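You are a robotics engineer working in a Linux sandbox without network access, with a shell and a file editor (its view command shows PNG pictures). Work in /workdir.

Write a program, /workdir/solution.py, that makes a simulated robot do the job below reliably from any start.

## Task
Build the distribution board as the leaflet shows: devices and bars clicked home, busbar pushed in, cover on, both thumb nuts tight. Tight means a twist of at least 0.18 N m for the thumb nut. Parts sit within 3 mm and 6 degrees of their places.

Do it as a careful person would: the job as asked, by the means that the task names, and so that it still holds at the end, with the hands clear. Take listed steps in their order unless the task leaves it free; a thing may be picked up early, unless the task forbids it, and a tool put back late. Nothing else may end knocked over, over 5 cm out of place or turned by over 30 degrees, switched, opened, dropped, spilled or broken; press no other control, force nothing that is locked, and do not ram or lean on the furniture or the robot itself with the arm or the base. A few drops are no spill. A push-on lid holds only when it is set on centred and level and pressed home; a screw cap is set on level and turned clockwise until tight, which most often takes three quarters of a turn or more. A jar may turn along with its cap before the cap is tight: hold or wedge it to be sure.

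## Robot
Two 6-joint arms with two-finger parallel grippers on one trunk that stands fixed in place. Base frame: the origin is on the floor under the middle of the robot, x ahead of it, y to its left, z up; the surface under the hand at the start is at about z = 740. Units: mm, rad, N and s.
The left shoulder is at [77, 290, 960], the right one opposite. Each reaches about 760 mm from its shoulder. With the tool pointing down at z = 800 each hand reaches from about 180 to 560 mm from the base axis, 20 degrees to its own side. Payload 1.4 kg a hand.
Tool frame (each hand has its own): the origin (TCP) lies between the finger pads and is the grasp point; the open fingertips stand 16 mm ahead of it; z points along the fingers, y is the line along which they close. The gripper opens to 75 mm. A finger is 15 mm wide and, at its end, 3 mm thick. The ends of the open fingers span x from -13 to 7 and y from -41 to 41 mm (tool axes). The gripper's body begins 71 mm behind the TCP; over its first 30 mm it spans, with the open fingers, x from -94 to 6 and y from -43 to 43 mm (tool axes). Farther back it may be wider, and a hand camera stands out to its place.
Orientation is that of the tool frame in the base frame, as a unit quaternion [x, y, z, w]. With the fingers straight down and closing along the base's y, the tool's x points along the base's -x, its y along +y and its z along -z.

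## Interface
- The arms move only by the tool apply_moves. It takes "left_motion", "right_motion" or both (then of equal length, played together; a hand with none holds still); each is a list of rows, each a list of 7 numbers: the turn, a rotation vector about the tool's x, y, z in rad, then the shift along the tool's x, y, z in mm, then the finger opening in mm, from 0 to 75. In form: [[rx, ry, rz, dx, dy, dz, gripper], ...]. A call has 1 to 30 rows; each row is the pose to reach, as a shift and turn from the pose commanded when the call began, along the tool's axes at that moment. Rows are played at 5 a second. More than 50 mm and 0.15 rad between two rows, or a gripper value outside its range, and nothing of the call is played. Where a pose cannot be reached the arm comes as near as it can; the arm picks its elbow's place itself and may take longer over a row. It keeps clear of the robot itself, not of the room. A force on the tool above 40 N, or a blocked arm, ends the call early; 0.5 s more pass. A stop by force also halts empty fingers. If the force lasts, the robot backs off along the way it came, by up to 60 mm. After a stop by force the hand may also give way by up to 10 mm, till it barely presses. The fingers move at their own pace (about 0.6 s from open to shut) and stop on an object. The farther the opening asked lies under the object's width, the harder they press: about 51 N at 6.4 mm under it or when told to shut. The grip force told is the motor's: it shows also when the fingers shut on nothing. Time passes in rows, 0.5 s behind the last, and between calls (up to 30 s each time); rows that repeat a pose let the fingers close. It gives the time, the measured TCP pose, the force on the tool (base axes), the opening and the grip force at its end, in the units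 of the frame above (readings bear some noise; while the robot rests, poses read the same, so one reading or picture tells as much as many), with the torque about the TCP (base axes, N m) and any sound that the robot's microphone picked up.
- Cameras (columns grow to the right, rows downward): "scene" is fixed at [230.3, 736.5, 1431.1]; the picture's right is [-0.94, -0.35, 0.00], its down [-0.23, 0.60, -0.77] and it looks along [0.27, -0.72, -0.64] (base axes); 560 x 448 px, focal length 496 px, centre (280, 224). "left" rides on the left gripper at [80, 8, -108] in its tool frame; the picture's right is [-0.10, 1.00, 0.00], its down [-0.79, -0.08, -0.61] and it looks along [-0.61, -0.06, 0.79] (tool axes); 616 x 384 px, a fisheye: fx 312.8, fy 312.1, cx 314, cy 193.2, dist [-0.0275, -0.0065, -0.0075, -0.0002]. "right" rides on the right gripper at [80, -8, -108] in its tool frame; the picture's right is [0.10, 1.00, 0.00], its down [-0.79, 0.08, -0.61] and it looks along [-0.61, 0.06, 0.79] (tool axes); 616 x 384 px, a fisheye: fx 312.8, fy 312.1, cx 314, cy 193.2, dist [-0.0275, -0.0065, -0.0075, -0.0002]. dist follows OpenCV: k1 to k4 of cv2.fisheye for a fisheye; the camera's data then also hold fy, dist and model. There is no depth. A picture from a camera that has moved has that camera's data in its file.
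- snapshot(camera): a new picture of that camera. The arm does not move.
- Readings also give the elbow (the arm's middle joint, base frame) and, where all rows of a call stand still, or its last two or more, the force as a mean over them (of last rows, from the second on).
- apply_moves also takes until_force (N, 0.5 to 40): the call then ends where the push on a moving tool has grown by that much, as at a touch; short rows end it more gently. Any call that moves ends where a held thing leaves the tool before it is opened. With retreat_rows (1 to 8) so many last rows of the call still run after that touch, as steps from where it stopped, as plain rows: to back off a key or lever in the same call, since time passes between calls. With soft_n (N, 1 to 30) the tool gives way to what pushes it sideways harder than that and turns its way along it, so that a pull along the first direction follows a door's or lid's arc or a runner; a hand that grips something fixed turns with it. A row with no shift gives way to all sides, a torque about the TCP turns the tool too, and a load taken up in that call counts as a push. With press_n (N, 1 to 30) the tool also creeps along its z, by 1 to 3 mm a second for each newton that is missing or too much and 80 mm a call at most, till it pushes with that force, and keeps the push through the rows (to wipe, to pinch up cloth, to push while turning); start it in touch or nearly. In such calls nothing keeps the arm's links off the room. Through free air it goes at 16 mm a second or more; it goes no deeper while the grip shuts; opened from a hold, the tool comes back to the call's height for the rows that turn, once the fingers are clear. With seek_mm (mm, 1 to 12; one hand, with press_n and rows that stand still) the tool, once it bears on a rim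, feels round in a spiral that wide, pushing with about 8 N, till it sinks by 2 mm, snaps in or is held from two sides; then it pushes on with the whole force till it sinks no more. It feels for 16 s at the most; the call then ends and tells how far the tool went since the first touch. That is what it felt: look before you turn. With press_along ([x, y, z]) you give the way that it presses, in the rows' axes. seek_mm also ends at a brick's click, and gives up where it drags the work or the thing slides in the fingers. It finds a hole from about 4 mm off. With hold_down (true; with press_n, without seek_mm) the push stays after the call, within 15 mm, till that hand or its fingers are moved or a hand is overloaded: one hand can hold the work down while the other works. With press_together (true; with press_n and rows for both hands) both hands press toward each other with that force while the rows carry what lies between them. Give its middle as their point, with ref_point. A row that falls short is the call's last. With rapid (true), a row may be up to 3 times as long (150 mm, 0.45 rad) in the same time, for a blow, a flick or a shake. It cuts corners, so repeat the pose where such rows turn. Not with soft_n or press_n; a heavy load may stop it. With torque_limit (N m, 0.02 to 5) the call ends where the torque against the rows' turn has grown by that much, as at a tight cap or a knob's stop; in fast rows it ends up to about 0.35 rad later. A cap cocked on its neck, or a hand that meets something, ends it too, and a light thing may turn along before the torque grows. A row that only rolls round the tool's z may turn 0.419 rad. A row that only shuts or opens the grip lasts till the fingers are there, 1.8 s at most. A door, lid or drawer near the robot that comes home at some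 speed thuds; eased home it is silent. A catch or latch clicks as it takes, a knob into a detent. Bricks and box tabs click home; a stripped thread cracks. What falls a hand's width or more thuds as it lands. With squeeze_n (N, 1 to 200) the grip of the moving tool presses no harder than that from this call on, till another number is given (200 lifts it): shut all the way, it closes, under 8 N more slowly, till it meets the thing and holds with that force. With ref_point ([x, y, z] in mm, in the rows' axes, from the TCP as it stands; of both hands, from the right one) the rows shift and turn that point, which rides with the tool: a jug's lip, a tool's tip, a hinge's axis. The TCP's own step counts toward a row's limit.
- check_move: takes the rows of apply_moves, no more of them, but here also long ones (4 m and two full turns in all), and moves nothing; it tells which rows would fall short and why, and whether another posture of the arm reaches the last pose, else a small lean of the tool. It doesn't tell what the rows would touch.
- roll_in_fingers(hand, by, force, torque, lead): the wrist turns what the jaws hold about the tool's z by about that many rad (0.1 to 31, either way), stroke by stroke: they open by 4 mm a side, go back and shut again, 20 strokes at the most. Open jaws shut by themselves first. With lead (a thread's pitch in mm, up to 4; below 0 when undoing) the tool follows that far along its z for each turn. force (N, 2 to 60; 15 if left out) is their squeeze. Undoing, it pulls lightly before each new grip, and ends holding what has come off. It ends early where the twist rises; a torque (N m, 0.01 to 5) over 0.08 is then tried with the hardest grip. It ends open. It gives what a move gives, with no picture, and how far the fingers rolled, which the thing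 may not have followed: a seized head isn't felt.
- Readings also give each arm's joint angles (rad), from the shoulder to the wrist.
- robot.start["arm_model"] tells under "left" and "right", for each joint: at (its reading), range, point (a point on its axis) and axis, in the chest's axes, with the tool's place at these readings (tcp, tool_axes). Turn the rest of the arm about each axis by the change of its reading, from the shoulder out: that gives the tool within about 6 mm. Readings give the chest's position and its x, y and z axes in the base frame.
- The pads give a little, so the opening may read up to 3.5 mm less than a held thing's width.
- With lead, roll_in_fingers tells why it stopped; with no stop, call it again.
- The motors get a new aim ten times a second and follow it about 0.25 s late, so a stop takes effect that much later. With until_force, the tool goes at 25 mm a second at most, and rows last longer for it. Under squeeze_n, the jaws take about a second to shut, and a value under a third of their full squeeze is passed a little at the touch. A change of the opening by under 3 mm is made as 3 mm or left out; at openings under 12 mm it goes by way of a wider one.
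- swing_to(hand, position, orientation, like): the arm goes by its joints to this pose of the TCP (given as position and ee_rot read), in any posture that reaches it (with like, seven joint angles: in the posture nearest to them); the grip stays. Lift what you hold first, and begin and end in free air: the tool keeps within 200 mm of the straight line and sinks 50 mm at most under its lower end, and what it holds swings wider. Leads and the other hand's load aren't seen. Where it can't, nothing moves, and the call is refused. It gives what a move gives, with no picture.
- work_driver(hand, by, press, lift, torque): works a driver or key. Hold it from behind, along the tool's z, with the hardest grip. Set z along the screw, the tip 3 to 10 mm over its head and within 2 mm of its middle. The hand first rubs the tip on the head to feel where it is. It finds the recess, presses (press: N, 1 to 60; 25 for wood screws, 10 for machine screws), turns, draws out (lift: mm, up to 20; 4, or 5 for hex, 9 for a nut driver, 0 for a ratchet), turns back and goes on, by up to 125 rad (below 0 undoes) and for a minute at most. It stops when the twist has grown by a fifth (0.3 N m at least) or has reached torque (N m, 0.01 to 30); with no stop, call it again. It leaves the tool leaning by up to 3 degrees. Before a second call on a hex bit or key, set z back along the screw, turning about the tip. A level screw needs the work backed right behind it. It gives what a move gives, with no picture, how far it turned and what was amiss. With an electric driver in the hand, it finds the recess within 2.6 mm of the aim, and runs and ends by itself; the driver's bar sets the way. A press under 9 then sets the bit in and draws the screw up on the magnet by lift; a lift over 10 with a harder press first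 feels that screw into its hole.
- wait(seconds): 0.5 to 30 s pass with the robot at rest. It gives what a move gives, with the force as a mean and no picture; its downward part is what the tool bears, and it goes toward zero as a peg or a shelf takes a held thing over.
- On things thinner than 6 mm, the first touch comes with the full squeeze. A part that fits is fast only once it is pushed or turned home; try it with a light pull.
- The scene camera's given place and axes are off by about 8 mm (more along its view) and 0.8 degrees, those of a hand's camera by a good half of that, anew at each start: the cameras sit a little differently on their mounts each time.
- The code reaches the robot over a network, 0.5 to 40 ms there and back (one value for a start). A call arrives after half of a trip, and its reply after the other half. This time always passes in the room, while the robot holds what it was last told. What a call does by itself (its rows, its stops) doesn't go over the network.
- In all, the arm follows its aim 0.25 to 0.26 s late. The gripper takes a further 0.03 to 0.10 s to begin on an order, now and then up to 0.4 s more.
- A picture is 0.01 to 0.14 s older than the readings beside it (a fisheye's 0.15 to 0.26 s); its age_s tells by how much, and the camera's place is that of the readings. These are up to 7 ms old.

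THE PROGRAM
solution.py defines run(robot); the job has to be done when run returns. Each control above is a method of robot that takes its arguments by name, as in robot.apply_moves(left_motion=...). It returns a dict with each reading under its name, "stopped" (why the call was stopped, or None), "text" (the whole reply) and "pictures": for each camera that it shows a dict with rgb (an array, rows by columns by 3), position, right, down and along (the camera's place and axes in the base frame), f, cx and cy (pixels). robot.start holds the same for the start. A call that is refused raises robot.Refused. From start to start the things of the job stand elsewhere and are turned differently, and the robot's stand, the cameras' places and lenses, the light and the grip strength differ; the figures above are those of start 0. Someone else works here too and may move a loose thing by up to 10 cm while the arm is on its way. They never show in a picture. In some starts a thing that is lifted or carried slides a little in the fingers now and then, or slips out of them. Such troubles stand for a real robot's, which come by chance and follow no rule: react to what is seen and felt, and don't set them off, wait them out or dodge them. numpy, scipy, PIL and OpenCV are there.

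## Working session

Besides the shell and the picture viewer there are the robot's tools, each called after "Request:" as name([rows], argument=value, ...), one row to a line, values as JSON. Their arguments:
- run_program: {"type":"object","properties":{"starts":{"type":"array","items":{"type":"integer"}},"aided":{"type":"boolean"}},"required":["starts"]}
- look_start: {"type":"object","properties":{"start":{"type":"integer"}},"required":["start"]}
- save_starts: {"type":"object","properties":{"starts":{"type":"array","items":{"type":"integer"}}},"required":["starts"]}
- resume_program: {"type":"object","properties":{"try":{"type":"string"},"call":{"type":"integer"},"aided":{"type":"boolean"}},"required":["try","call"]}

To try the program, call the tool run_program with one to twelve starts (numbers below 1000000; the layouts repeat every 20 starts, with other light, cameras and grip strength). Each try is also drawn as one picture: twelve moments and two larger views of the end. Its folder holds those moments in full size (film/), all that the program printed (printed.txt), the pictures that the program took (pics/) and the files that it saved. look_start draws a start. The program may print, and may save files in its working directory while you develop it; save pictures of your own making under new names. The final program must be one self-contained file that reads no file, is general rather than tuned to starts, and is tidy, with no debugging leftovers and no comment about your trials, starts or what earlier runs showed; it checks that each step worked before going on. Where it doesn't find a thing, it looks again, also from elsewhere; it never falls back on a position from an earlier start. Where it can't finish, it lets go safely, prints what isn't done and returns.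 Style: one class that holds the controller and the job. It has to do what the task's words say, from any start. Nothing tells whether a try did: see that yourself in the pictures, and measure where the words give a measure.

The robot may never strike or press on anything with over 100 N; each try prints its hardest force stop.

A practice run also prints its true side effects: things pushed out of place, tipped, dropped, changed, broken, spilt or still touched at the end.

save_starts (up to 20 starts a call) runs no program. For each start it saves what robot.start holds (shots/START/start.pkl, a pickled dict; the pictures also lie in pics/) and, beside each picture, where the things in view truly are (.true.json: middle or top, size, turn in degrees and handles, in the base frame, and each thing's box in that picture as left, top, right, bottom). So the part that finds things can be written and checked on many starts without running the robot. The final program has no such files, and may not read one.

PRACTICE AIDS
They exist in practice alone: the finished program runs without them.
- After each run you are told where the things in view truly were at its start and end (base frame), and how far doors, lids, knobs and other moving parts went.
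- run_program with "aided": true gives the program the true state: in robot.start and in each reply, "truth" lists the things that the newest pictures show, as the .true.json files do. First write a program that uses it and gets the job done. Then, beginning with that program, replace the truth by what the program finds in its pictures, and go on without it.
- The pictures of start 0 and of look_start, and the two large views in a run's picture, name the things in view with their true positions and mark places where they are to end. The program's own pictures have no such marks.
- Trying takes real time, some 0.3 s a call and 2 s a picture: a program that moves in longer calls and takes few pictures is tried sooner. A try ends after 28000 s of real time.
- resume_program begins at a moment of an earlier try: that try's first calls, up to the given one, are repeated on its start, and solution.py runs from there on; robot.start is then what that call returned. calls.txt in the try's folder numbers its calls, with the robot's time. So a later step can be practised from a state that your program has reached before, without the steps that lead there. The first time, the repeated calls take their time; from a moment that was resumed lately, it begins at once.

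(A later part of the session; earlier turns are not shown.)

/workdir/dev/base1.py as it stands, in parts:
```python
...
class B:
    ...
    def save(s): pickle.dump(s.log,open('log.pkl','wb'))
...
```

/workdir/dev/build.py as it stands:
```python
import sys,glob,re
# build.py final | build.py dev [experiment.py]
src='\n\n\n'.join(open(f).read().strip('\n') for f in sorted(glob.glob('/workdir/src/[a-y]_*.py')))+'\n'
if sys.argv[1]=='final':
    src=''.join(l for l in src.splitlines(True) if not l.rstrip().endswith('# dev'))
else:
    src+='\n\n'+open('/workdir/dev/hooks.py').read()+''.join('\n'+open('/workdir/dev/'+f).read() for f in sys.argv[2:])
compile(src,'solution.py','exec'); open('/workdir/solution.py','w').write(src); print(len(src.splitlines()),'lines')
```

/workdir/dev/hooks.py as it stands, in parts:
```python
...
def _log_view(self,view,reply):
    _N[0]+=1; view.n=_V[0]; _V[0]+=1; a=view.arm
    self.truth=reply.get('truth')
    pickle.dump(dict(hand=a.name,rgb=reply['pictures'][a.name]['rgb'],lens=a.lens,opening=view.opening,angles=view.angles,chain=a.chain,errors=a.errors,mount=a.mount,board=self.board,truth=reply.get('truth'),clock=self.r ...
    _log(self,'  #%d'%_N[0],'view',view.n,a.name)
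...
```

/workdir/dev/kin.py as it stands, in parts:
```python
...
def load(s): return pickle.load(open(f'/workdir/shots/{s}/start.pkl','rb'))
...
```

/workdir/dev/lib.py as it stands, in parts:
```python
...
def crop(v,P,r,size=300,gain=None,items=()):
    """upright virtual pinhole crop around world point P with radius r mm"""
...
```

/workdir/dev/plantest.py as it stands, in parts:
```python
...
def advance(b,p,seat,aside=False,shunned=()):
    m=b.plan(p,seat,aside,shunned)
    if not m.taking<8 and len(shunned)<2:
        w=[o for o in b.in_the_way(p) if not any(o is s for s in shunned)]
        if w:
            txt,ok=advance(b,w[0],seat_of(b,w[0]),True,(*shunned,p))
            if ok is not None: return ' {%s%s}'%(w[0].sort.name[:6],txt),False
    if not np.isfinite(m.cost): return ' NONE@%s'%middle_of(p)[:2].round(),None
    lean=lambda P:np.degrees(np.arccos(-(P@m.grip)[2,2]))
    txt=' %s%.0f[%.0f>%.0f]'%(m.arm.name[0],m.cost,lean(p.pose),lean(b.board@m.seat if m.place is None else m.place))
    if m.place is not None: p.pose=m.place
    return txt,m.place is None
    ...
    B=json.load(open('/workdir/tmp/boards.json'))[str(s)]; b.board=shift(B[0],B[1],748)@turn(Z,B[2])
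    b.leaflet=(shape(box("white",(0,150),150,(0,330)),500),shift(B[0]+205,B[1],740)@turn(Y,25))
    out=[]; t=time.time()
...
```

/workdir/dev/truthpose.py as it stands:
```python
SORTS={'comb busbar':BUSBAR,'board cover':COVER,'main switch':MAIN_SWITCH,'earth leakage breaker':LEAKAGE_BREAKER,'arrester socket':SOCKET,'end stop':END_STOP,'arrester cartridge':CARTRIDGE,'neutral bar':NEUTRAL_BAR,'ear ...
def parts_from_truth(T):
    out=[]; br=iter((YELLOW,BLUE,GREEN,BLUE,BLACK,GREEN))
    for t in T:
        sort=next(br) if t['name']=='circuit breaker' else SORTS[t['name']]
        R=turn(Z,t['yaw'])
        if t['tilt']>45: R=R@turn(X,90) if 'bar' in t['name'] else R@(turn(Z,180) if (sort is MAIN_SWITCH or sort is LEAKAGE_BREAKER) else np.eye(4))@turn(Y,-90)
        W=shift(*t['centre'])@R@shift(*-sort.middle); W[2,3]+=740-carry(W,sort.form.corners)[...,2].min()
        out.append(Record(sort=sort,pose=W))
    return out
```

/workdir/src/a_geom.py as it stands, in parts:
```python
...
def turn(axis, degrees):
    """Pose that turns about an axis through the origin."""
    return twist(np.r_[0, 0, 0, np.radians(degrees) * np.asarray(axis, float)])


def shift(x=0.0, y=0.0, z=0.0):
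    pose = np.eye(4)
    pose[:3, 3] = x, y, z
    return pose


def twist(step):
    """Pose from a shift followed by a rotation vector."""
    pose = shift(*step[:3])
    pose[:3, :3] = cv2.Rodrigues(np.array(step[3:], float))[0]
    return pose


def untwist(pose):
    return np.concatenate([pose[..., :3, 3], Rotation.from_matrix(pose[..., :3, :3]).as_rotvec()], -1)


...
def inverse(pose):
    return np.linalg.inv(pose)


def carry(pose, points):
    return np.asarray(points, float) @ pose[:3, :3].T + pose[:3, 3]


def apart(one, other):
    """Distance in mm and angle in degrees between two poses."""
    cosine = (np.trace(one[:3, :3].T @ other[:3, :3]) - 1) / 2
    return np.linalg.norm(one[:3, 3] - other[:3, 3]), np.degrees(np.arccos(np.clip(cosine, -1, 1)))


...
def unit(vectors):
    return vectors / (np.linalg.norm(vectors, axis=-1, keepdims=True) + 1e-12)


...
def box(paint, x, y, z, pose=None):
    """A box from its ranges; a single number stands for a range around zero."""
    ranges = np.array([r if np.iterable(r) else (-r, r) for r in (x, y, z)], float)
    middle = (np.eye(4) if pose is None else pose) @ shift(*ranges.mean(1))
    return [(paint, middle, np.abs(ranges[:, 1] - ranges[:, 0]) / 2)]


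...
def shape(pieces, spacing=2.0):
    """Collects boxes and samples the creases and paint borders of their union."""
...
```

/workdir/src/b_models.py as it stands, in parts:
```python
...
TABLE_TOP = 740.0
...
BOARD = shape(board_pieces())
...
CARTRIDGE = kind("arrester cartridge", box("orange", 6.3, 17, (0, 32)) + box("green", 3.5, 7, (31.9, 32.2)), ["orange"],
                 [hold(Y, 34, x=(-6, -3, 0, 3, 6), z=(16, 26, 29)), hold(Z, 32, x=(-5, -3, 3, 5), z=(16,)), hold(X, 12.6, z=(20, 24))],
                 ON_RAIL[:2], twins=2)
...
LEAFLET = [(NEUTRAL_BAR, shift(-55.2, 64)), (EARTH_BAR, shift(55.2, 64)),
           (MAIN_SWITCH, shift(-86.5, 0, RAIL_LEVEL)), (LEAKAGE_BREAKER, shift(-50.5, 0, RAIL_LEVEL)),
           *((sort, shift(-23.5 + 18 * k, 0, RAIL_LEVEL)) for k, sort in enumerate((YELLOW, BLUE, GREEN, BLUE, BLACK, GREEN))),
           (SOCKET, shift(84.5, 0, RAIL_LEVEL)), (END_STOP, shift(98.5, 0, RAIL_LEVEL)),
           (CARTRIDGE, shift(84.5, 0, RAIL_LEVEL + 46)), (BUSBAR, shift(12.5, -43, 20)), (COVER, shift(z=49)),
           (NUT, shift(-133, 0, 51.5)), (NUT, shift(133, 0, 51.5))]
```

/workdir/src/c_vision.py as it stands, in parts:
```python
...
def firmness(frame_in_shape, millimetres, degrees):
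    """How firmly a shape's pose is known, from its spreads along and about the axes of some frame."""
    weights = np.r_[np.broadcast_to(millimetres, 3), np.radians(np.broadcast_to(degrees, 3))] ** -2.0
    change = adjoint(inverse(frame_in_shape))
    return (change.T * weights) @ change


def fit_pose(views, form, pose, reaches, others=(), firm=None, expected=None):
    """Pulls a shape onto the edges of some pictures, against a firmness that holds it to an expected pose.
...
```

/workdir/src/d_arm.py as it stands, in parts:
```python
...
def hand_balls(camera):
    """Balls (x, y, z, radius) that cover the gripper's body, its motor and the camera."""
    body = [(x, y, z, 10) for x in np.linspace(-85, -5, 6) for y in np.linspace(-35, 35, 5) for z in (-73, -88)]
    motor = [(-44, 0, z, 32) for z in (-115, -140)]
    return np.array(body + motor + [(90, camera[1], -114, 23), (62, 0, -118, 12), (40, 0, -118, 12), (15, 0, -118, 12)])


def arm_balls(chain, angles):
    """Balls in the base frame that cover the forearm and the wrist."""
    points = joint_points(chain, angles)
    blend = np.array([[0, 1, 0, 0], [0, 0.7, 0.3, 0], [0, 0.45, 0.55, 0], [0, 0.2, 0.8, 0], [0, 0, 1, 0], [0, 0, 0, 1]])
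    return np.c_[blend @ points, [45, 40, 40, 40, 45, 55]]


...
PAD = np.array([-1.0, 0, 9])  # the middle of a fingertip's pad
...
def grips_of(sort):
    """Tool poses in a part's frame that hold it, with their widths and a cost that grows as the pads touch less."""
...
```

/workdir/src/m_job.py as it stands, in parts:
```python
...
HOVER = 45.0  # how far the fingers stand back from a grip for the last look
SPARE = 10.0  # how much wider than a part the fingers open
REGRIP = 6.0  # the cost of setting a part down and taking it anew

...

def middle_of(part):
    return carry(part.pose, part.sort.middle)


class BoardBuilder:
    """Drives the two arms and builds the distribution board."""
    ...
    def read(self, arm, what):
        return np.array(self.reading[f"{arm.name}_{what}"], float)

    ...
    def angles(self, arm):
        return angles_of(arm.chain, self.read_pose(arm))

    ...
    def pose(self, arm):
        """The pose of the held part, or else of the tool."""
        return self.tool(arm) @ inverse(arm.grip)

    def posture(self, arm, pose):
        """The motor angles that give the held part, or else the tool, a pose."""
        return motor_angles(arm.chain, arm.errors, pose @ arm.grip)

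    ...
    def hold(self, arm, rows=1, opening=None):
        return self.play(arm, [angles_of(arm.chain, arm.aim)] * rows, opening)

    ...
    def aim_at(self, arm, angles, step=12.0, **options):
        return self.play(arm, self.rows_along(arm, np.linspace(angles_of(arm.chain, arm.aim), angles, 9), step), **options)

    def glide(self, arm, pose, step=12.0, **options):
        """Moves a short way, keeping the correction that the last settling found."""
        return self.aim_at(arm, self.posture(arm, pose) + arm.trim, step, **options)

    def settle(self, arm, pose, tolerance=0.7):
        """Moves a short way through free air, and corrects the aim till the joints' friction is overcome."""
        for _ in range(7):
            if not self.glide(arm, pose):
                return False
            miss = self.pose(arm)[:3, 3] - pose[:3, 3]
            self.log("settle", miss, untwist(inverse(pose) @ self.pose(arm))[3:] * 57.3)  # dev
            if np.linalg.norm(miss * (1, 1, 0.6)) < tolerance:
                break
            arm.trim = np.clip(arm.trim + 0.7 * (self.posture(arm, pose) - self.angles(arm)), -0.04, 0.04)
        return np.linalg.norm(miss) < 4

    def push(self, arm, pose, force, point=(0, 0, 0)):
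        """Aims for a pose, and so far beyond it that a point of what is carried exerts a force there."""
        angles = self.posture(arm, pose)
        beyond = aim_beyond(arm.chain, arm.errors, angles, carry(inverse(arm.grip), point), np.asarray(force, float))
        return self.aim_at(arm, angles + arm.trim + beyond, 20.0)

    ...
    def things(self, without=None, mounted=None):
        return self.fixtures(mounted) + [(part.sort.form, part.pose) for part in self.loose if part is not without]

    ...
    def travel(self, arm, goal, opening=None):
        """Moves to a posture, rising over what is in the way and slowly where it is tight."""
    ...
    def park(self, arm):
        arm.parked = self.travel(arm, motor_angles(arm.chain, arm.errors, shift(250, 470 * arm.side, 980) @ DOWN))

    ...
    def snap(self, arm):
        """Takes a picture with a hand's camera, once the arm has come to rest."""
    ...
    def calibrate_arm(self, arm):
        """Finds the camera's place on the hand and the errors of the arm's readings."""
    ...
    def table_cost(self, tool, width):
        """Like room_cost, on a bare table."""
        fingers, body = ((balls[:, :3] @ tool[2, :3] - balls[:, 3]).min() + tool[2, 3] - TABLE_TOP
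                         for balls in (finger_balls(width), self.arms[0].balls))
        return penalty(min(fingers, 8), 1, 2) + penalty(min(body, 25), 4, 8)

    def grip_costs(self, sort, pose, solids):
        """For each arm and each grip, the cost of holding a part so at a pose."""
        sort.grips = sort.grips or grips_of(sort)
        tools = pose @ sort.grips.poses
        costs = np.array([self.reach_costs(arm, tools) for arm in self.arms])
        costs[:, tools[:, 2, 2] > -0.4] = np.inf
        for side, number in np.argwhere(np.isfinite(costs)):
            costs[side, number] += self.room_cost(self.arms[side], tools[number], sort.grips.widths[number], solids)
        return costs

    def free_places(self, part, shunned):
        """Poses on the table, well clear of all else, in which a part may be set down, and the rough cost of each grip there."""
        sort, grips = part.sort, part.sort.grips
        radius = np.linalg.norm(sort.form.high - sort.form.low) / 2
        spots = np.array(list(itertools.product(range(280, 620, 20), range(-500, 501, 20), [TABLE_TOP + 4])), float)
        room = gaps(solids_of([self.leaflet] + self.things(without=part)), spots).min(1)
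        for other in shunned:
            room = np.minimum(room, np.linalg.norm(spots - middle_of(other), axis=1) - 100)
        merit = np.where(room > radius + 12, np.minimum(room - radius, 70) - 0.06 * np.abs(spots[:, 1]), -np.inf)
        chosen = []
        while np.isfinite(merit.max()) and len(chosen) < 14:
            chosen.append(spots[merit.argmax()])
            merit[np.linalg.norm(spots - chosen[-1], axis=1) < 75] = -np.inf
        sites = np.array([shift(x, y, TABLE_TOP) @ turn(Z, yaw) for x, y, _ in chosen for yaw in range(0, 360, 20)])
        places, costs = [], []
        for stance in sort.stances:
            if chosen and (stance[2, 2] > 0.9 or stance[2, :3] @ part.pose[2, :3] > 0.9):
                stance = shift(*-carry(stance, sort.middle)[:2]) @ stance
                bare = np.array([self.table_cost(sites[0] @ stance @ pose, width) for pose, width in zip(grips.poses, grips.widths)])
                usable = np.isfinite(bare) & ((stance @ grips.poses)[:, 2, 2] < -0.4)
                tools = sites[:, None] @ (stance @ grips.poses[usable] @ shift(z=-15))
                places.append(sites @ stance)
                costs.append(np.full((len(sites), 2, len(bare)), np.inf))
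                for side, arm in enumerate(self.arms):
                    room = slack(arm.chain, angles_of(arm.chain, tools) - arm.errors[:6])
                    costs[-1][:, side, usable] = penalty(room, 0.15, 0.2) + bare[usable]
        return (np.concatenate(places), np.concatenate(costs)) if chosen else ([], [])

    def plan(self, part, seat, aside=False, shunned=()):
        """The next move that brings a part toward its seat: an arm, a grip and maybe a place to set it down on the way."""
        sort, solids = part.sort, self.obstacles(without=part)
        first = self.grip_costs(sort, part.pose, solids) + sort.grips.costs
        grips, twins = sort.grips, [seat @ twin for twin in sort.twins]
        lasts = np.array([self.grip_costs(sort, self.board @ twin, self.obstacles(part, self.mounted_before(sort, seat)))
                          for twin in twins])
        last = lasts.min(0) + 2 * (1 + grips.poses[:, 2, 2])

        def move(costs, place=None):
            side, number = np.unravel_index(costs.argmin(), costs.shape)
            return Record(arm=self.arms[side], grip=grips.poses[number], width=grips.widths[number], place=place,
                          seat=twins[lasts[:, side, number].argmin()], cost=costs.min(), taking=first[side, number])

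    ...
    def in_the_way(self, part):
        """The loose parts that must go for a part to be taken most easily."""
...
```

```bash
cd /workdir && python dev/why.py 0 busbar; python dev/why.py 8 busbar; python dev/why.py 5 "arrester s";python dev/why.py 9 "arrester s"; python - <<'EOF'
import json
for s in range(20):
    T=json.load(open(f'/workdir/shots/{s}/pics/000_scene.true.json'))['things']
    print(s,[(t['name'][:10],*map(int,t['centre'][:2]),int(t['yaw'])) for t in T if min(((t['centre'][0]-60)**2+(t['centre'][1]-y)**2)**.5 for y in(-300,300))>600])
EOF
```

```text
[637.95  -9.63 740.  ] [[-0.16 -0.99  0.  ]
 [ 0.99 -0.16  0.  ]
 [ 0.    0.    1.  ]]
right 30
[  0.76 -11.47  25.    16.    50.     0.08   0.61  -0.63   0.1   -0.77]
[  2.76 -11.47  25.    16.    50.     0.08   0.92  -0.63   0.1   -0.77]
[ -1.25 -11.64  25.    16.    45.     0.28   0.28  -0.7    0.11  -0.71]
[  0.75 -11.64  25.    16.    45.     0.29   0.46  -0.7    0.11  -0.71]
[  2.75 -11.64  25.    16.    45.     0.29   0.61  -0.7    0.11  -0.71]
left 36
[  2.82 -17.27  25.    16.    40.     0.55   0.69  -0.76   0.12  -0.64]
[  2.82 -17.27  25.    16.    40.     0.34   1.    -0.76   0.12  -0.64]
[  0.82 -19.27  25.    16.    40.     0.53   0.43  -0.76   0.12  -0.64]
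[  0.82 -19.27  25.    16.    40.     0.33   0.65  -0.76   0.12  -0.64]
[ -1.24 -21.    25.    16.    50.     0.04   0.46  -0.63   0.1   -0.77]
[ 629.97 -170.49  740.  ] [[-0.12 -0.99  0.  ]
 [ 0.99 -0.12  0.  ]
 [ 0.    0.    1.  ]]
right 54
[ 2.96  1.93 25.   16.   35.    0.03  1.09 -0.81  0.1  -0.57]
[ 3.19  1.85 25.   16.   30.    0.05  1.09 -0.86  0.11 -0.5 ]
[ 1.19  1.69 25.   16.   30.    0.04  0.65 -0.86  0.11 -0.5 ]
[ 2.82  1.64 25.   16.   40.    0.02  1.   -0.76  0.09 -0.64]
[ 3.49  1.11 25.   16.   25.    0.12  1.09 -0.9   0.11 -0.42]
left 0
[ 685.09 -305.56  748.8 ] [[-0.    0.    1.  ]
 [-0.1  -0.99  0.  ]
 [ 0.99 -0.1   0.  ]]
right 0
left 0
[351.99  50.34 748.8 ] [[ 0.    0.    1.  ]
 [-0.41  0.91  0.  ]
 [-0.91 -0.41  0.  ]]
right 179
[ 6.6  25.   25.   44.   10.    0.02  1.   -0.9  -0.4  -0.17]
[ 7.17 25.   25.   44.    5.    0.03  0.8  -0.91 -0.41 -0.09]
[ 7.8  25.   25.   44.    0.    0.04  1.   -0.91 -0.41  0.  ]
[ 6.1  25.   25.   44.   15.    0.01  0.69 -0.88 -0.39 -0.26]
[ 6.1  25.   25.   44.   15.    0.01  1.   -0.88 -0.39 -0.26]
left 283
[ 7.8  25.   25.   44.    0.    0.16  0.69  0.91  0.41  0.  ]
[ 7.17 25.   25.   44.    5.    0.23  0.61  0.91  0.41 -0.09]
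[ 6.6  25.   25.   44.   10.    0.39  0.61  0.9   0.4  -0.17]
[ 6.6  25.   25.   44.   10.    0.02  1.   -0.9  -0.4  -0.17]
[ 7.17 25.   25.   44.    5.    0.02  0.8  -0.91 -0.41 -0.09]
0 [('comb busba', 634, -9, -99)]
1 [('main switc', 684, 323, -112), ('circuit br', 639, 74, -110)]
2 [('comb busba', 640, -85, -75), ('earth leak', 655, 172, -87), ('neutral ba', 705, -264, -26)]
3 [('comb busba', 643, -132, -90), ('circuit br', 638, 31, -95), ('earth bar', 643, 133, 147)]
4 []
5 [('arrester s', 716, -308, 174), ('neutral ba', 633, 107, 93)]
6 [('comb busba', 624, -80, 86), ('earth leak', 666, 278, -36), ('thumb nut', 686, -286, -170)]
7 [('comb busba', 635, 103, 99), ('neutral ba', 649, -145, -29)]
8 [('earth bar', 621, -2, -89)]
9 [('comb busba', 625, -40, 96), ('arrester c', 737, -283, 35)]
10 []
11 [('comb busba', 661, -84, 91), ('board cove', 656, -487, 0), ('earth leak', 709, 340, -179)]
12 [('comb busba', 638, -38, -99), ('main switc', 670, 149, -36), ('circuit br', 630, 63, -76)]
13 []
14 [('comb busba', 668, 24, 93), ('circuit br', 660, 337, -89)]
15 [('comb busba', 619, 12, 91), ('arrester c', 665, -19, 174), ('thumb nut', 708, -182, 163)]
16 [('comb busba', 639, -3, 95), ('board cove', 676, -373, 179), ('earth leak', 739, 217, -2)]
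17 [('comb busba', 647, -52, 88)]
18 [('neutral ba', 693, -245, -179), ('earth bar', 677, 320, -31)]
19 [('earth leak', 641, 61, 1), ('arrester c', 635, -23, 24)]
```

```bash
cd /workdir && ls runs/010_start2 runs/010_start2/film runs/008_start0/film; python -c "
from PIL import Image
import glob
for f in sorted(glob.glob('runs/010_start2/film/*'))[:3]: print(f,Image.open(f).size)"
```

```text
runs/008_start0/film:
00_0s.png
01_19s.png
02_33s.png
03_53s.png
04_69s.png
05_82s.png
06_102s.png
07_117s.png
08_139s.png
09_167s.png
10_187s.png
11_214s.png

runs/010_start2:
D.pkl
calls.txt
film
film.png
log.txt
pics
printed.txt
solution.py

runs/010_start2/film:
00_0s.png
01_6s.png
02_17s.png
03_22s.png
04_28s.png
05_39s.png
06_45s.png
07_56s.png
08_61s.png
09_66s.png
10_77s.png
11_77s.png
runs/010_start2/film/00_0s.png (640, 400)
runs/010_start2/film/01_6s.png (640, 400)
runs/010_start2/film/02_17s.png (640, 400)
```

View /workdir/runs/010_start2/film.png

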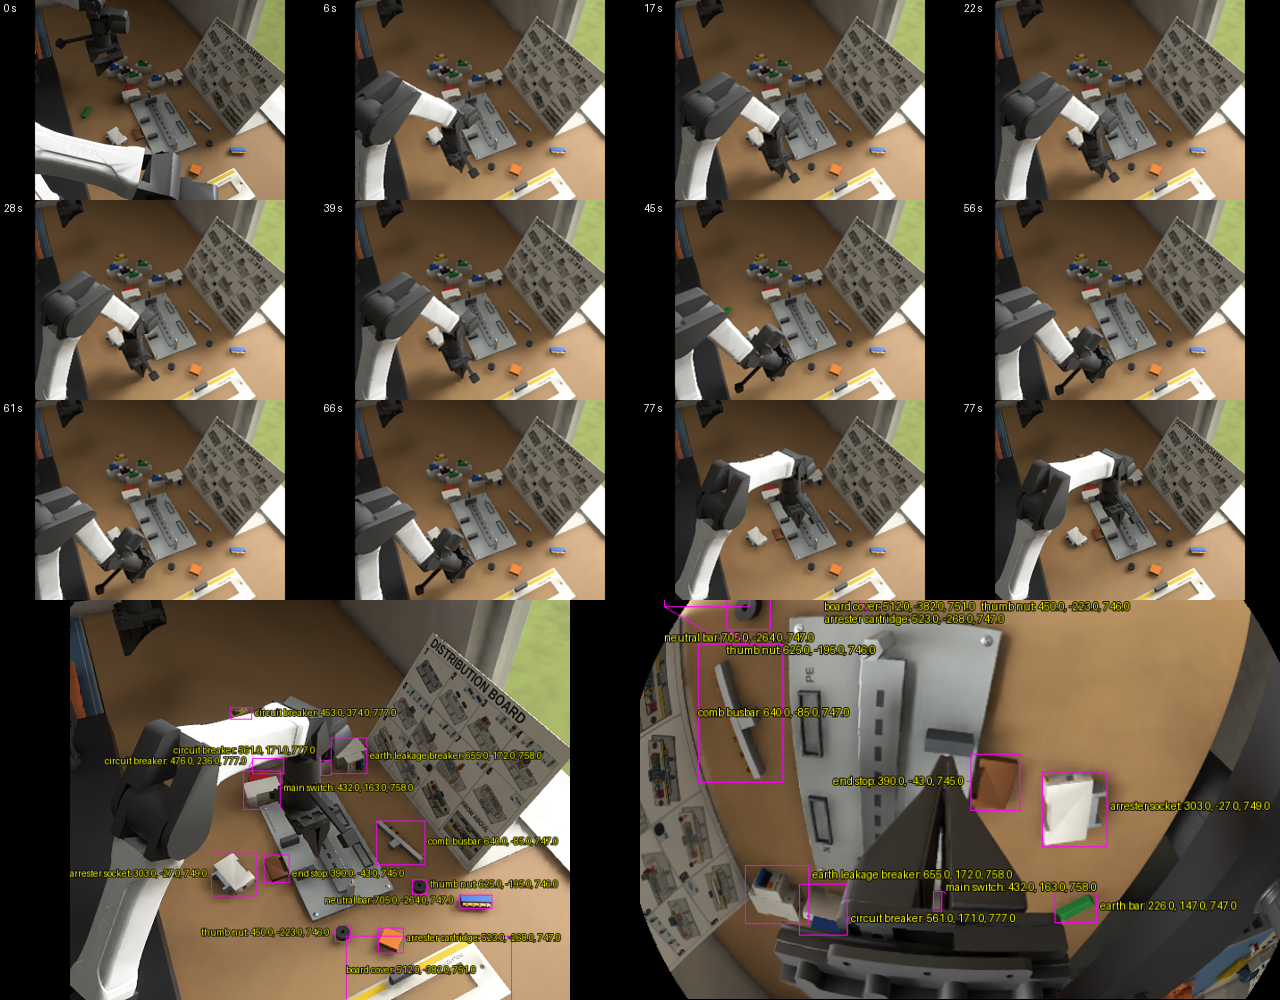

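```bash
cd /workdir && python -c "
from PIL import Image
ims=[Image.open('runs/010_start2/film/'+f).convert('RGB').crop(b).resize((560,560),Image.BICUBIC).point(lambda v:min(255,int(255*(v/255)**0.6))) for f,b in (('00_0s.png',(100,0,260,160)),('02_17s.png',(200,210,360,370)),('06_45s.png',(110,240,270,400)))]
ims.append(Image.open('shots/0/pics/000_scene.png').convert('RGB').crop((280,50,480,250)).resize((560,560),Image.BICUBIC).point(lambda v:min(255,int(255*(v/255)**0.5))))
W=Image.new('RGB',(1120,1120))
for k,i in enumerate(ims): W.paste(i,(560*(k%2),560*(k//2)))
W.save('tmp/a.png')"
```

```text
(no output)
```

View /workdir/tmp/a.png

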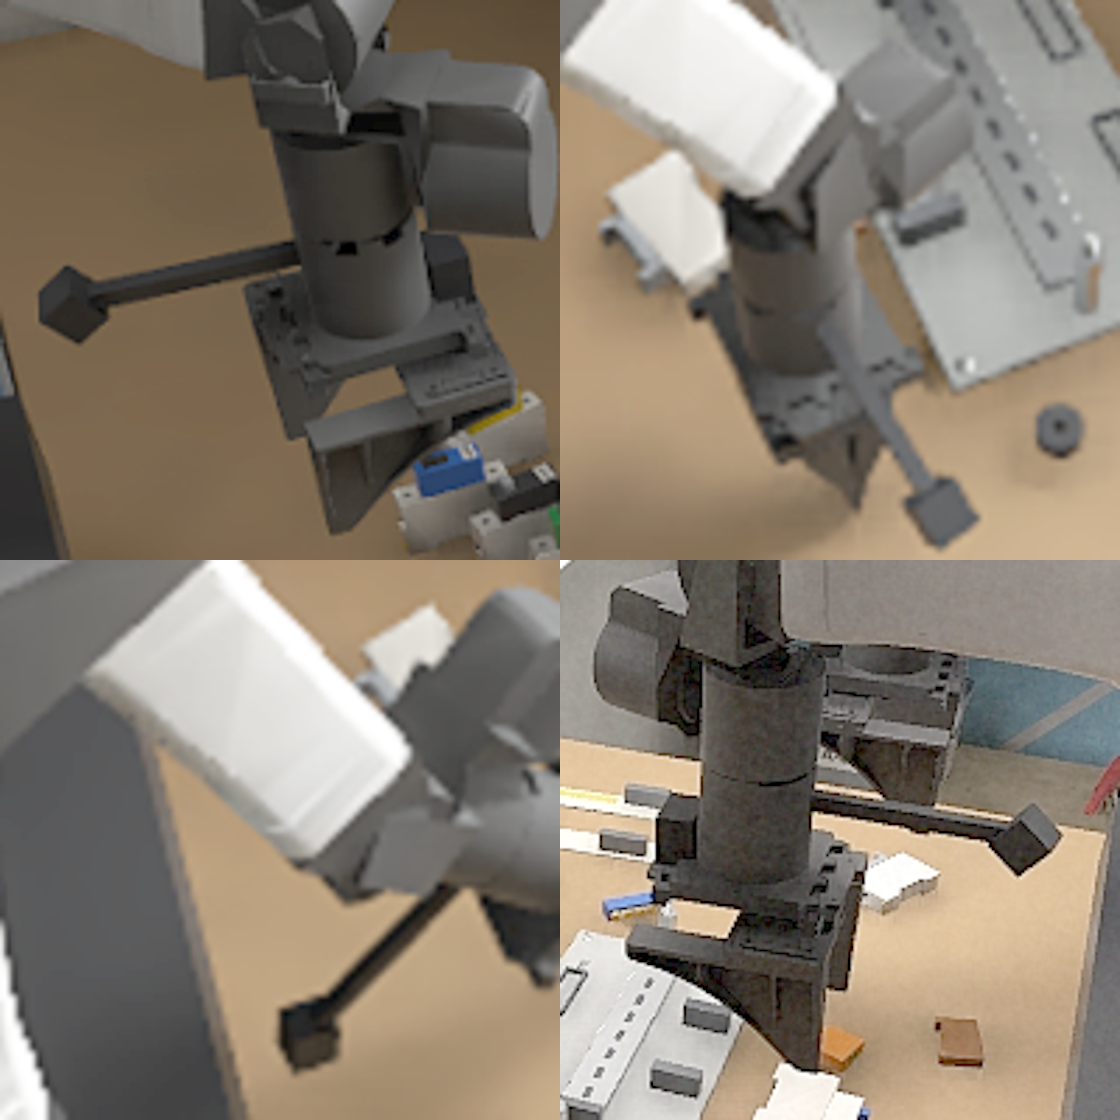

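```bash
cd /workdir && python - <<'EOF'
p='/workdir/src/d_arm.py'; s=open(p).read()
s=s.replace("[(90, camera[1], -114, 23), (62, 0, -118, 12), (40, 0, -118, 12), (15, 0, -118, 12)]","[(87, camera[1], -117, 19)] + [(x, 0, -118, 10) for x in (0, 20, 40, 60)]")
s=s.replace('''    return np.c_[blend @ points, [45, 40, 40, 40, 45, 55]]''','''    side = np.cos(angles[0]) * Y - np.sin(angles[0]) * X
    motor = points[3] + 55 * np.cross(unit(points[3] - points[2]), side)
    return np.c_[np.vstack([blend @ points, motor]), [45, 40, 40, 40, 45, 42, 42]]''')
open(p,'w').write(s)
p='/workdir/src/m_job.py'; s=open(p).read()
s=s.replace('''    def grip_costs(self, sort, pose, solids):
        """For each arm and each grip, the cost of holding a part so at a pose."""
        sort.grips = sort.grips or grips_of(sort)
        tools = pose @ sort.grips.poses
        costs''','''    def grip_costs(self, sort, pose, solids, skew=0):
        """For each arm and each grip, the cost of holding a part so at a pose."""
        sort.grips = sort.grips or grips_of(sort)
        tools = skewed(pose @ sort.grips.poses, skew)
        costs''')
s=s.replace('''        costs[:, tools[:, 2, 2] > -0.4] = np.inf
''','''        costs[:, (tools[:, 2, 2] > -0.4) | (np.abs(tools[:, 2, 1]) > 0.3)] = np.inf
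''')
s=s.replace('''        first = self.grip_costs(sort, part.pose, solids) + sort.grips.costs
''','''        firsts = [self.grip_costs(sort, part.pose, solids)]
        if firsts[0].min() > 3:
            firsts += [self.grip_costs(sort, part.pose, solids, skew) + (skew / 10) ** 2 + np.where(sort.grips.widths > 46, np.inf, 0)
                       for skew in SKEWS[1:]]
        first = np.min(firsts, 0) + sort.grips.costs
''')
s=s.replace('''taking=first[side, number])''','''taking=first[side, number],
                          skew=SKEWS[np.argmin([costs[side, number] for costs in firsts])])''')
s=s.replace('''def middle_of(part):''','''def skewed(tools, degrees):
    """Tool poses turned about the upright through their pads."""
    turned = turn(Z, degrees) @ tools
    turned[..., :3, 3] += ((tools - turned) @ np.r_[PAD, 1])[..., :3]
    return turned


def middle_of(part):''')
s=s.replace('''REGRIP = 6.0''','''SKEWS = (0, -12, 12, -24, 24)  # degrees by which closing fingers may turn a part that is hard to reach
REGRIP = 6.0''')
s=s.replace('''        for stance in sort.stances:
            if chosen and (stance[2, 2] > 0.9 or stance[2, :3] @ part.pose[2, :3] > 0.9):
                stance = shift(*-carry(stance, sort.middle)[:2]) @ stance
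                bare = np.array([self.table_cost(sites[0] @ stance @ pose, width) for pose, width in zip(grips.poses, grips.widths)])
                usable = np.isfinite(bare) & ((stance @ grips.poses)[:, 2, 2] < -0.4)
''','''        for stance in sort.stances:
            if chosen and (stance[2, 2] > 0.9 or stance[2, :3] @ part.pose[2, :3] > 0.9):
                stance = shift(*-carry(stance, sort.middle)[:2]) @ stance
                bare = np.array([self.table_cost(sites[0] @ stance @ pose, width) for pose, width in zip(grips.poses, grips.widths)])
                axes = (stance @ grips.poses)[:, 2]
                usable = np.isfinite(bare) & (axes[:, 2] < -0.4) & (np.abs(axes[:, 1]) < 0.3)
''')
open(p,'w').write(s)
p='/workdir/dev/plantest.py'; s=open(p).read()
s=s.replace("""    if m.place is not None: p.pose=m.place""","""    if m.skew: txt+='skew%d'%m.skew
    if m.place is not None: p.pose=m.place""").replace('(0,150),150,(0,330)','(0,150),170,(0,330)')
open(p,'w').write(s)
EOF
(python dev/plantest.py 0 1 2 3 4 5 6 7 8 9 > tmp/p1.txt 2>&1 &  python dev/plantest.py 10 11 12 13 14 15 16 17 18 19 > tmp/p2.txt 2>&1; wait); cat tmp/p1.txt tmp/p2.txt | sed 's/^\([0-9]*\) /\1\n/' | tr '|' '\n' | grep -E "^[0-9]|EARLY|NONE|neutr|skew|Error" | tr '\n' '|' | sed 's/|\([0-9]\)/\n\1/g'
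```

```text
0|EARLY busbar inf l12[45>45]skew12|neutr: r18[45>45] r2[25>25]
1|neutr: r17[45>45] l3[30>30]
2|EARLY busbar inf r10[30>30]|neutr: r23[45>45] r12[40>50] l3[25>25]
3|EARLY busbar inf r9[30>30]|neutr: r19[5>5] r12[40>50] r2[30>30]
4|EARLY busbar inf r10[35>35]|EARLY thumb nu 4 r13[0>0]skew-12|neutr: r22[25>25] r12[40>50] r2[25>25]
5|EARLY arrester inf NONE@[ 716. -308.]|neutr: {blue b l7[15>15]} l16[35>35] l7[40>50]|arres: NONE@[ 716. -308.]
6|EARLY busbar inf r10[40>40]|neutr: r21[20>20] r12[40>50] l3[30>30]|earth: l15[30>30]skew-12 r3[30>60]
7|EARLY busbar inf l10[40>40]|neutr: r21[40>40] l10[40>50]
8|neutr: r13[40>50] l3[30>30]
9|EARLY busbar inf r10[40>40]|EARLY arrester inf r15[50>40]skew-12|neutr: r14[5>5] l6[40>50]|earth: l23[25>25]skew-12 l11[40>50] r2[25>25]
10|EARLY busbar inf r10[40>40]|neutr: r15[50>40] r3[35>35]
11|EARLY busbar inf r12[45>45]|neutr: r22[20>20] r13[40>50] r3[40>40]
12|EARLY busbar inf r13[35>35]skew12|EARLY main swi inf NONE@[670. 149.]|neutr: r20[30>30] r11[40>50] r2[15>15]|main : NONE@[670. 149.]
13|neutr: r12[40>50] l2[30>30]
14|EARLY busbar inf NONE@[668.  24.]|neutr: r11[40>50] l2[15>15]|main : {blue b l7[30>30]} l10[35>35]skew12 r2[30>60]|busba: NONE@[668.  24.]
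15|EARLY busbar inf l11[45>45]|EARLY arrester inf r20[45>45]skew24|neutr: l12[50>40] l2[15>15]
16|EARLY busbar inf r13[45>45]skew12|EARLY earth le inf NONE@[739. 217.]|neutr: r19[0>0] r12[40>50] l2[25>25]|earth: NONE@[739. 217.]
17|EARLY busbar inf r12[45>45]|neutr: r14[20>20] l6[40>50]
18|neutr: r23[40>40] r13[50>40] r2[30>30]
19|EARLY earth le inf l7[40>40]|EARLY arrester inf r13[40>40]|neutr: r22[30>30] l13[50>40] l3[30>30]|
```

```bash
cd /workdir
cat >> src/m_job.py <<'EOF'

    # ---- handling parts

    def refit(self, part, views, reaches):
        """Fits a part that rests on the table to some views."""
        pose = grounded(part.sort, part.pose)
        firm = firmness(inverse(pose) @ shift(*carry(pose, part.sort.middle)), (15, 15, 1.0), (0.3, 0.3, 10))
        return fit_pose(views, part.sort.form, pose, reaches, self.things(without=part), firm, pose)

    def check_grip(self, view):
        """Finds how the part sits in the fingers."""
        arm = view.arm
        firm = firmness(arm.grip, (3, 0.4, 3), (0.7, 4, 0.7))
        fit = fit_pose([view], arm.held.sort.form, self.pose(arm), (12, 8, 5, 3, 2), self.things(), firm, self.pose(arm))
        self.log("grip", fit.score, fit.count, untwist(inverse(arm.grip) @ inverse(fit.pose) @ self.tool(arm)) * [1, 1, 1, 57, 57, 57])  # dev
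        arm.grip = inverse(fit.pose) @ self.tool(arm)
        return fit.score > 0.25

    def pick(self, part, move):
        """Takes a part from the table; tells whether it is held."""
        arm = move.arm
        tool = skewed(part.pose @ move.grip, move.skew)
        if not self.travel(arm, self.posture(arm, tool @ shift(z=-HOVER)), min(move.width + SPARE, 75)):
            return False
        fit = self.refit(part, [self.snap(arm)], (16, 12, 8, 5, 3, 2))
        self.log("refit", part.sort.name, fit.score, fit.count, fit.pose[:3, 3] - part.pose[:3, 3], apart(fit.pose, part.pose)[1])  # dev
        if fit.score < 0.25:
            part.unsure = True
            return False
        part.pose = fit.pose
        tool = skewed(part.pose @ move.grip, move.skew)
        self.settle(arm, tool @ shift(z=-22), 2.0)
        self.settle(arm, tool, 1.2, tries=3)
        off = untwist(inverse(tool) @ self.tool(arm))
        self.hold(arm, 2, 0)
        self.hold(arm, 2)
        arm.held, arm.grip, arm.width = part, move.grip @ twist(off * (1, 0, 1, 0, 1, 0)), move.width
        self.loose = [other for other in self.loose if other is not part]
        self.glide(arm, shift(z=16) @ self.pose(arm))
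        return self.holding(arm)

    def holding(self, arm):
        return -5 < self.read(arm, "width") - arm.width < 2

    def let_go(self, arm):
        """Eases off, opens the fingers and draws them back."""
        part, arm.held = arm.held, None
        part.pose, arm.grip = self.pose(arm), np.eye(4)
        self.aim_at(arm, self.angles(arm) + arm.trim, 25.0)
        tool = self.tool(arm)
        self.hold(arm, 2, min(arm.width + SPARE, 75))
        self.glide(arm, tool @ shift(z=-HOVER), 14.0)

    def set_down(self, arm, place):
        """Stands the held part on the table."""
        part = arm.held
        if not self.travel(arm, self.posture(arm, shift(z=18) @ place)):
            return False
        self.check_grip(self.snap(arm))
        self.settle(arm, shift(z=6) @ place, 2.0)
        self.push(arm, shift(z=-2) @ place, -3 * Z)
        self.log("down", untwist(inverse(place) @ self.pose(arm)) * [1, 1, 1, 57, 57, 57])  # dev
        self.let_go(arm)
        part.pose = grounded(part.sort, part.pose)
        self.loose.append(part)
        return True
EOF
python - <<'EOF'
p='/workdir/src/m_job.py'; s=open(p).read()
s=s.replace('''def middle_of(part):''','''def grounded(sort, pose):
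    """The nearest pose in which a part rests on the table."""
    stance = max(sort.stances, key=lambda candidate: candidate[2, :3] @ pose[2, :3])
    spin = pose[:3, :3] @ stance[:3, :3].T
    rested = turn(Z, np.degrees(np.arctan2(spin[1, 0] - spin[0, 1], spin[0, 0] + spin[1, 1]))) @ stance
    return shift(*(carry(pose, sort.middle) - carry(rested, sort.middle))[:2], TABLE_TOP) @ rested


def middle_of(part):''')
s=s.replace("def settle(self, arm, pose, tolerance=0.7):","def settle(self, arm, pose, tolerance=0.7, tries=7):").replace("for _ in range(7):\n            if not self.glide","for _ in range(tries):\n            if not self.glide")
open(p,'w').write(s)
p='/workdir/dev/hooks.py'; s=open(p).read()
s=s.replace("clock=self.reading['clock'])","clock=self.reading['clock'],grip=a.grip,held=a.held and a.held.sort.name,loose=[(p.sort.name,p.pose) for p in self.loose],mounted=[(p.sort.name,p.seat) for p in self.mounted])")
open(p,'w').write(s)
EOF
cat > dev/e4.py <<'EOF'
import json
def from_truth(b,T):
    parts=parts_from_truth(T)
    for p in parts: p.pose=b.gauge@p.pose; p.unsure=False
    return parts
def seat_of(b,p): return [seat for sort,seat in LEAFLET[len(b.mounted):] if sort is p.sort][0]
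def rel(b,arm,S): return untwist(inverse(S)@b.pose(arm))*[1,1,1,57,57,57]
def mount(b,arm,seat,nominal):
    part=arm.held; rail=abs(seat[1,3])<1 and seat[2,3]<10
    off=shift(6,0,14) if rail and len(b.mounted)!=2 else shift(6,0,14) if rail else shift(0,0,24 if part.sort is CARTRIDGE else 14)
    if not b.travel(arm,b.posture(arm,b.board@off@seat)): b.log('no way'); return False
    v=b.snap(arm); b.check_grip(v)
    others=[(p.sort.form,b.board@p.seat) for p in b.mounted]+[(part.sort.form,b.pose(arm))]+[(p.sort.form,p.pose) for p in b.loose]
    fit=fit_pose([v],BOARD,b.board,(8,5,3,2,2),others,firmness(np.eye(4),2,0.3),b.board); B=fit.pose
    b.log('local board',fit.score,fit.count,untwist(inverse(b.board@seat)@B@seat)*[1,1,1,57,57,57])
    S=B@seat
    b.settle(arm,B@shift(0.3*rail,0,20 if part.sort is CARTRIDGE else 8)@seat,0.6)
    b.glide(arm,S,6.0); b.log('AT',rel(b,arm,S))
    for f in (4,9,14,20,26,32):
        b.push(arm,S,-f*Z); b.log('PUSH',f,rel(b,arm,S))
        if 'click' in b.reading['text']: break
    b.push(arm,S,0*Z); b.log('RELAX',rel(b,arm,S))
    b.push(arm,S,5*Z); b.log('PULL',rel(b,arm,S))
    b.push(arm,S,-3*Z); b.log('BACK',rel(b,arm,S))
    b.let_go(arm); v=b.snap(arm)
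    others=[(p.sort.form,B@p.seat) for p in b.mounted]
    fb=fit_pose([v],BOARD,B,(8,5,3,2,2),others+[(part.sort.form,S)],firmness(np.eye(4),2,0.3),B)
    f=fit_pose([v],part.sort.form,fb.pose@seat,(8,5,3,2,2),[(p.sort.form,fb.pose@p.seat) for p in b.mounted]+[(BOARD,fb.pose)],firmness(np.eye(4),3,2),fb.pose@seat)
    b.log('SEATED',part.sort.name,f.score,untwist(inverse(fb.pose@seat)@f.pose)*[1,1,1,57,57,57])
    part.seat=nominal; b.mounted.append(part); return True
def advance(b,p,seat,aside=False,shunned=()):
    m=b.plan(p,seat,aside,shunned)
    if not m.taking<8 and len(shunned)<2:
        w=[o for o in b.in_the_way(p) if not any(o is s for s in shunned)]
        if w and advance(b,w[0],seat_of(b,w[0]),True,(*shunned,p)) is not None: return False
    if not np.isfinite(m.cost): b.log('NONE',p.sort.name); return None
    lean=lambda P:np.degrees(np.arccos(-(P@m.grip)[2,2]))
    b.log('PLAN',p.sort.name,m.arm.name,m.cost,'w',m.width,'lean',lean(p.pose),lean(b.board@m.seat if m.place is None else m.place),'skew',m.skew,'seat' if m.place is None else m.place[:3,3])
    if not b.pick(p,m):
        b.log('PICK FAILED')
        if m.arm.held: b.let_go(m.arm); b.loose.append(p)
        new=[q for q in from_truth(b,b.truth) if q.sort is p.sort]
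        if new: p.pose=min(new,key=lambda q:apart(q.pose,p.pose)[0]).pose
        return False
    if m.place is not None: b.set_down(m.arm,m.place); return False
    return mount(b,m.arm,m.seat,seat) or None
def run(robot):
    b=BoardBuilder(robot); T=robot.start['truth']; b.gauge=np.eye(4); b.loose=from_truth(b,T)
    key=[k for k in range(20) if json.load(open(f'/workdir/shots/{k}/pics/000_scene.true.json'))['things'][0]['centre']==T[0]['centre']][0]
    B=json.load(open('/workdir/tmp/boards.json'))[str(key)]; TB=shift(B[0],B[1],748)@turn(Z,B[2]); b.board=TB
    for arm in b.arms: b.park(arm)
    for arm in b.arms: b.calibrate_arm(arm)
    b.gauge=b.board@inverse(TB); b.loose=from_truth(b,T); b.log('gauge',b.board[:3,3]-TB[:3,3],apart(b.board,TB))
    b.leaflet=(shape(box("white",(0,150),190,(0,330)),500),shift(b.board[0,3]+200,b.board[1,3],740)@turn(Y,25))
    for sort,seat in LEAFLET[:6]:
        p=[p for p in b.loose if p.sort is sort][0]
        for k in range(6):
            r=advance(b,p,seat)
            if r is not False: break
        if not r: b.log('GIVE UP'); break
    for arm in b.arms: b.park(arm)
EOF
python dev/build.py dev truthpose.py e4.py
```

```text
1292 lines
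```

Request:
run_program(starts=[13,10], aided=true)

```text
start 13: the program ran to its end; ended at 436 s after 374 calls; force stops 0; side effects: none; picture: runs/011_start13/film.png
truly, at the start (base frame, mm): comb busbar middle [616.0, 151.0, 747.0], turned 108.0 degrees; board cover middle [638.0, -362.0, 751.0], turned 159.0 degrees; main switch middle [298.0, -68.0, 758.0], turned -31.0 degrees; earth leakage breaker middle [481.0, 505.0, 758.0], turned 81.0 degrees; circuit breaker middle [612.0, 381.0, 777.0], turned -90.0 degrees; circuit breaker middle [522.0, 244.0, 777.0], turned -87.0 degrees; circuit breaker middle [318.0, 151.0, 777.0], turned -114.0 degrees; circuit breaker middle [499.0, 412.0, 777.0], turned -105.0 degrees; circuit breaker middle [408.0, 259.0, 777.0], turned -55.0 degrees; circuit breaker middle [440.0, 331.0, 777.0], turned -111.0 degrees; arrester socket middle [338.0, 48.0, 749.0], turned -34.0 degrees; end stop middle [611.0, -184.0, 745.0], turned -112.0 degrees; arrester cartridge middle [293.0, -243.0, 747.0], turned -177.0 degrees; neutral bar middle [490.0, -223.0, 747.0], turned -3.0 degrees; earth bar middle [601.0, 308.0, 747.0], turned 180.0 degrees; thumb nut middle [267.0, -157.0, 746.0], turned -124.0 degrees
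truly, at the end (base frame, mm): comb busbar middle [616.0, 151.0, 747.0], turned 108.0 degrees; board cover middle [634.0, -361.0, 751.0], turned 159.0 degrees; main switch middle [495.0, 106.0, 788.0], turned -90.0 degrees; earth leakage breaker middle [495.0, 70.0, 788.0], turned -90.0 degrees; circuit breaker middle [495.0, 43.0, 788.0], turned -90.0 degrees; circuit breaker middle [495.0, 25.0, 788.0], turned -90.0 degrees; circuit breaker middle [318.0, 151.0, 777.0], turned -114.0 degrees; circuit breaker middle [499.0, 412.0, 777.0], turned -105.0 degrees; circuit breaker middle [408.0, 259.0, 777.0], turned -55.0 degrees; circuit breaker middle [440.0, 331.0, 777.0], turned -111.0 degrees; arrester socket middle [338.0, 48.0, 749.0], turned -34.0 degrees; end stop middle [611.0, -184.0, 745.0], turned -112.0 degrees; arrester cartridge middle [293.0, -243.0, 747.0], turned -177.0 degrees; neutral bar middle [559.0, 75.0, 760.0], turned 90.0 degrees; earth bar middle [559.0, -35.0, 760.0], turned -90.0 degrees; thumb nut middle [267.0, -157.0, 746.0], turned -124.0 degrees

start 10: the program ran to its end; ended at 110 s after 79 calls; force stops 0; side effects: none; picture: runs/011_start10/film.png
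truly, at the start (base frame, mm): comb busbar middle [625.0, -110.0, 747.0], turned 80.0 degrees; board cover middle [555.0, -367.0, 751.0], turned 0.0 degrees; main switch middle [562.0, 438.0, 758.0], turned -178.0 degrees; earth leakage breaker middle [587.0, 221.0, 777.0], turned -87.0 degrees; circuit breaker middle [581.0, 326.0, 777.0], turned -110.0 degrees; circuit breaker middle [590.0, 150.0, 777.0], turned -97.0 degrees; circuit breaker middle [405.0, 197.0, 777.0], turned -76.0 degrees; circuit breaker middle [419.0, 376.0, 777.0], turned -115.0 degrees; circuit breaker middle [462.0, 320.0, 777.0], turned -92.0 degrees; circuit breaker middle [458.0, 271.0, 777.0], turned -82.0 degrees; arrester socket middle [332.0, -153.0, 749.0], turned -123.0 degrees; end stop middle [422.0, -462.0, 745.0], turned -165.0 degrees; arrester cartridge middle [523.0, -254.0, 747.0], turned 58.0 degrees; neutral bar middle [342.0, -329.0, 747.0], turned -68.0 degrees; earth bar middle [320.0, 73.0, 747.0], turned -139.0 degrees; thumb nut middle [349.0, -10.0, 746.0], turned 53.0 degrees
truly, at the end (base frame, mm): comb busbar middle [625.0, -110.0, 747.0], turned 80.0 degrees; board cover middle [555.0, -367.0, 751.0], turned 0.0 degrees; main switch middle [562.0, 438.0, 758.0], turned -178.0 degrees; earth leakage breaker middle [587.0, 221.0, 777.0], turned -87.0 degrees; circuit breaker middle [581.0, 326.0, 777.0], turned -110.0 degrees; circuit breaker middle [590.0, 150.0, 777.0], turned -97.0 degrees; circuit breaker middle [405.0, 197.0, 777.0], turned -76.0 degrees; circuit breaker middle [419.0, 376.0, 777.0], turned -115.0 degrees; circuit breaker middle [462.0, 320.0, 777.0], turned -92.0 degrees; circuit breaker middle [458.0, 271.0, 777.0], turned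 -82.0 degrees; arrester socket middle [332.0, -153.0, 749.0], turned -123.0 degrees; end stop middle [422.0, -462.0, 745.0], turned -165.0 degrees; arrester cartridge middle [523.0, -254.0, 747.0], turned 58.0 degrees; neutral bar middle [274.0, 179.0, 747.0], turned -39.0 degrees; earth bar middle [320.0, 73.0, 747.0], turned -139.0 degrees; thumb nut middle [349.0, -10.0, 746.0], turned 53.0 degrees
```

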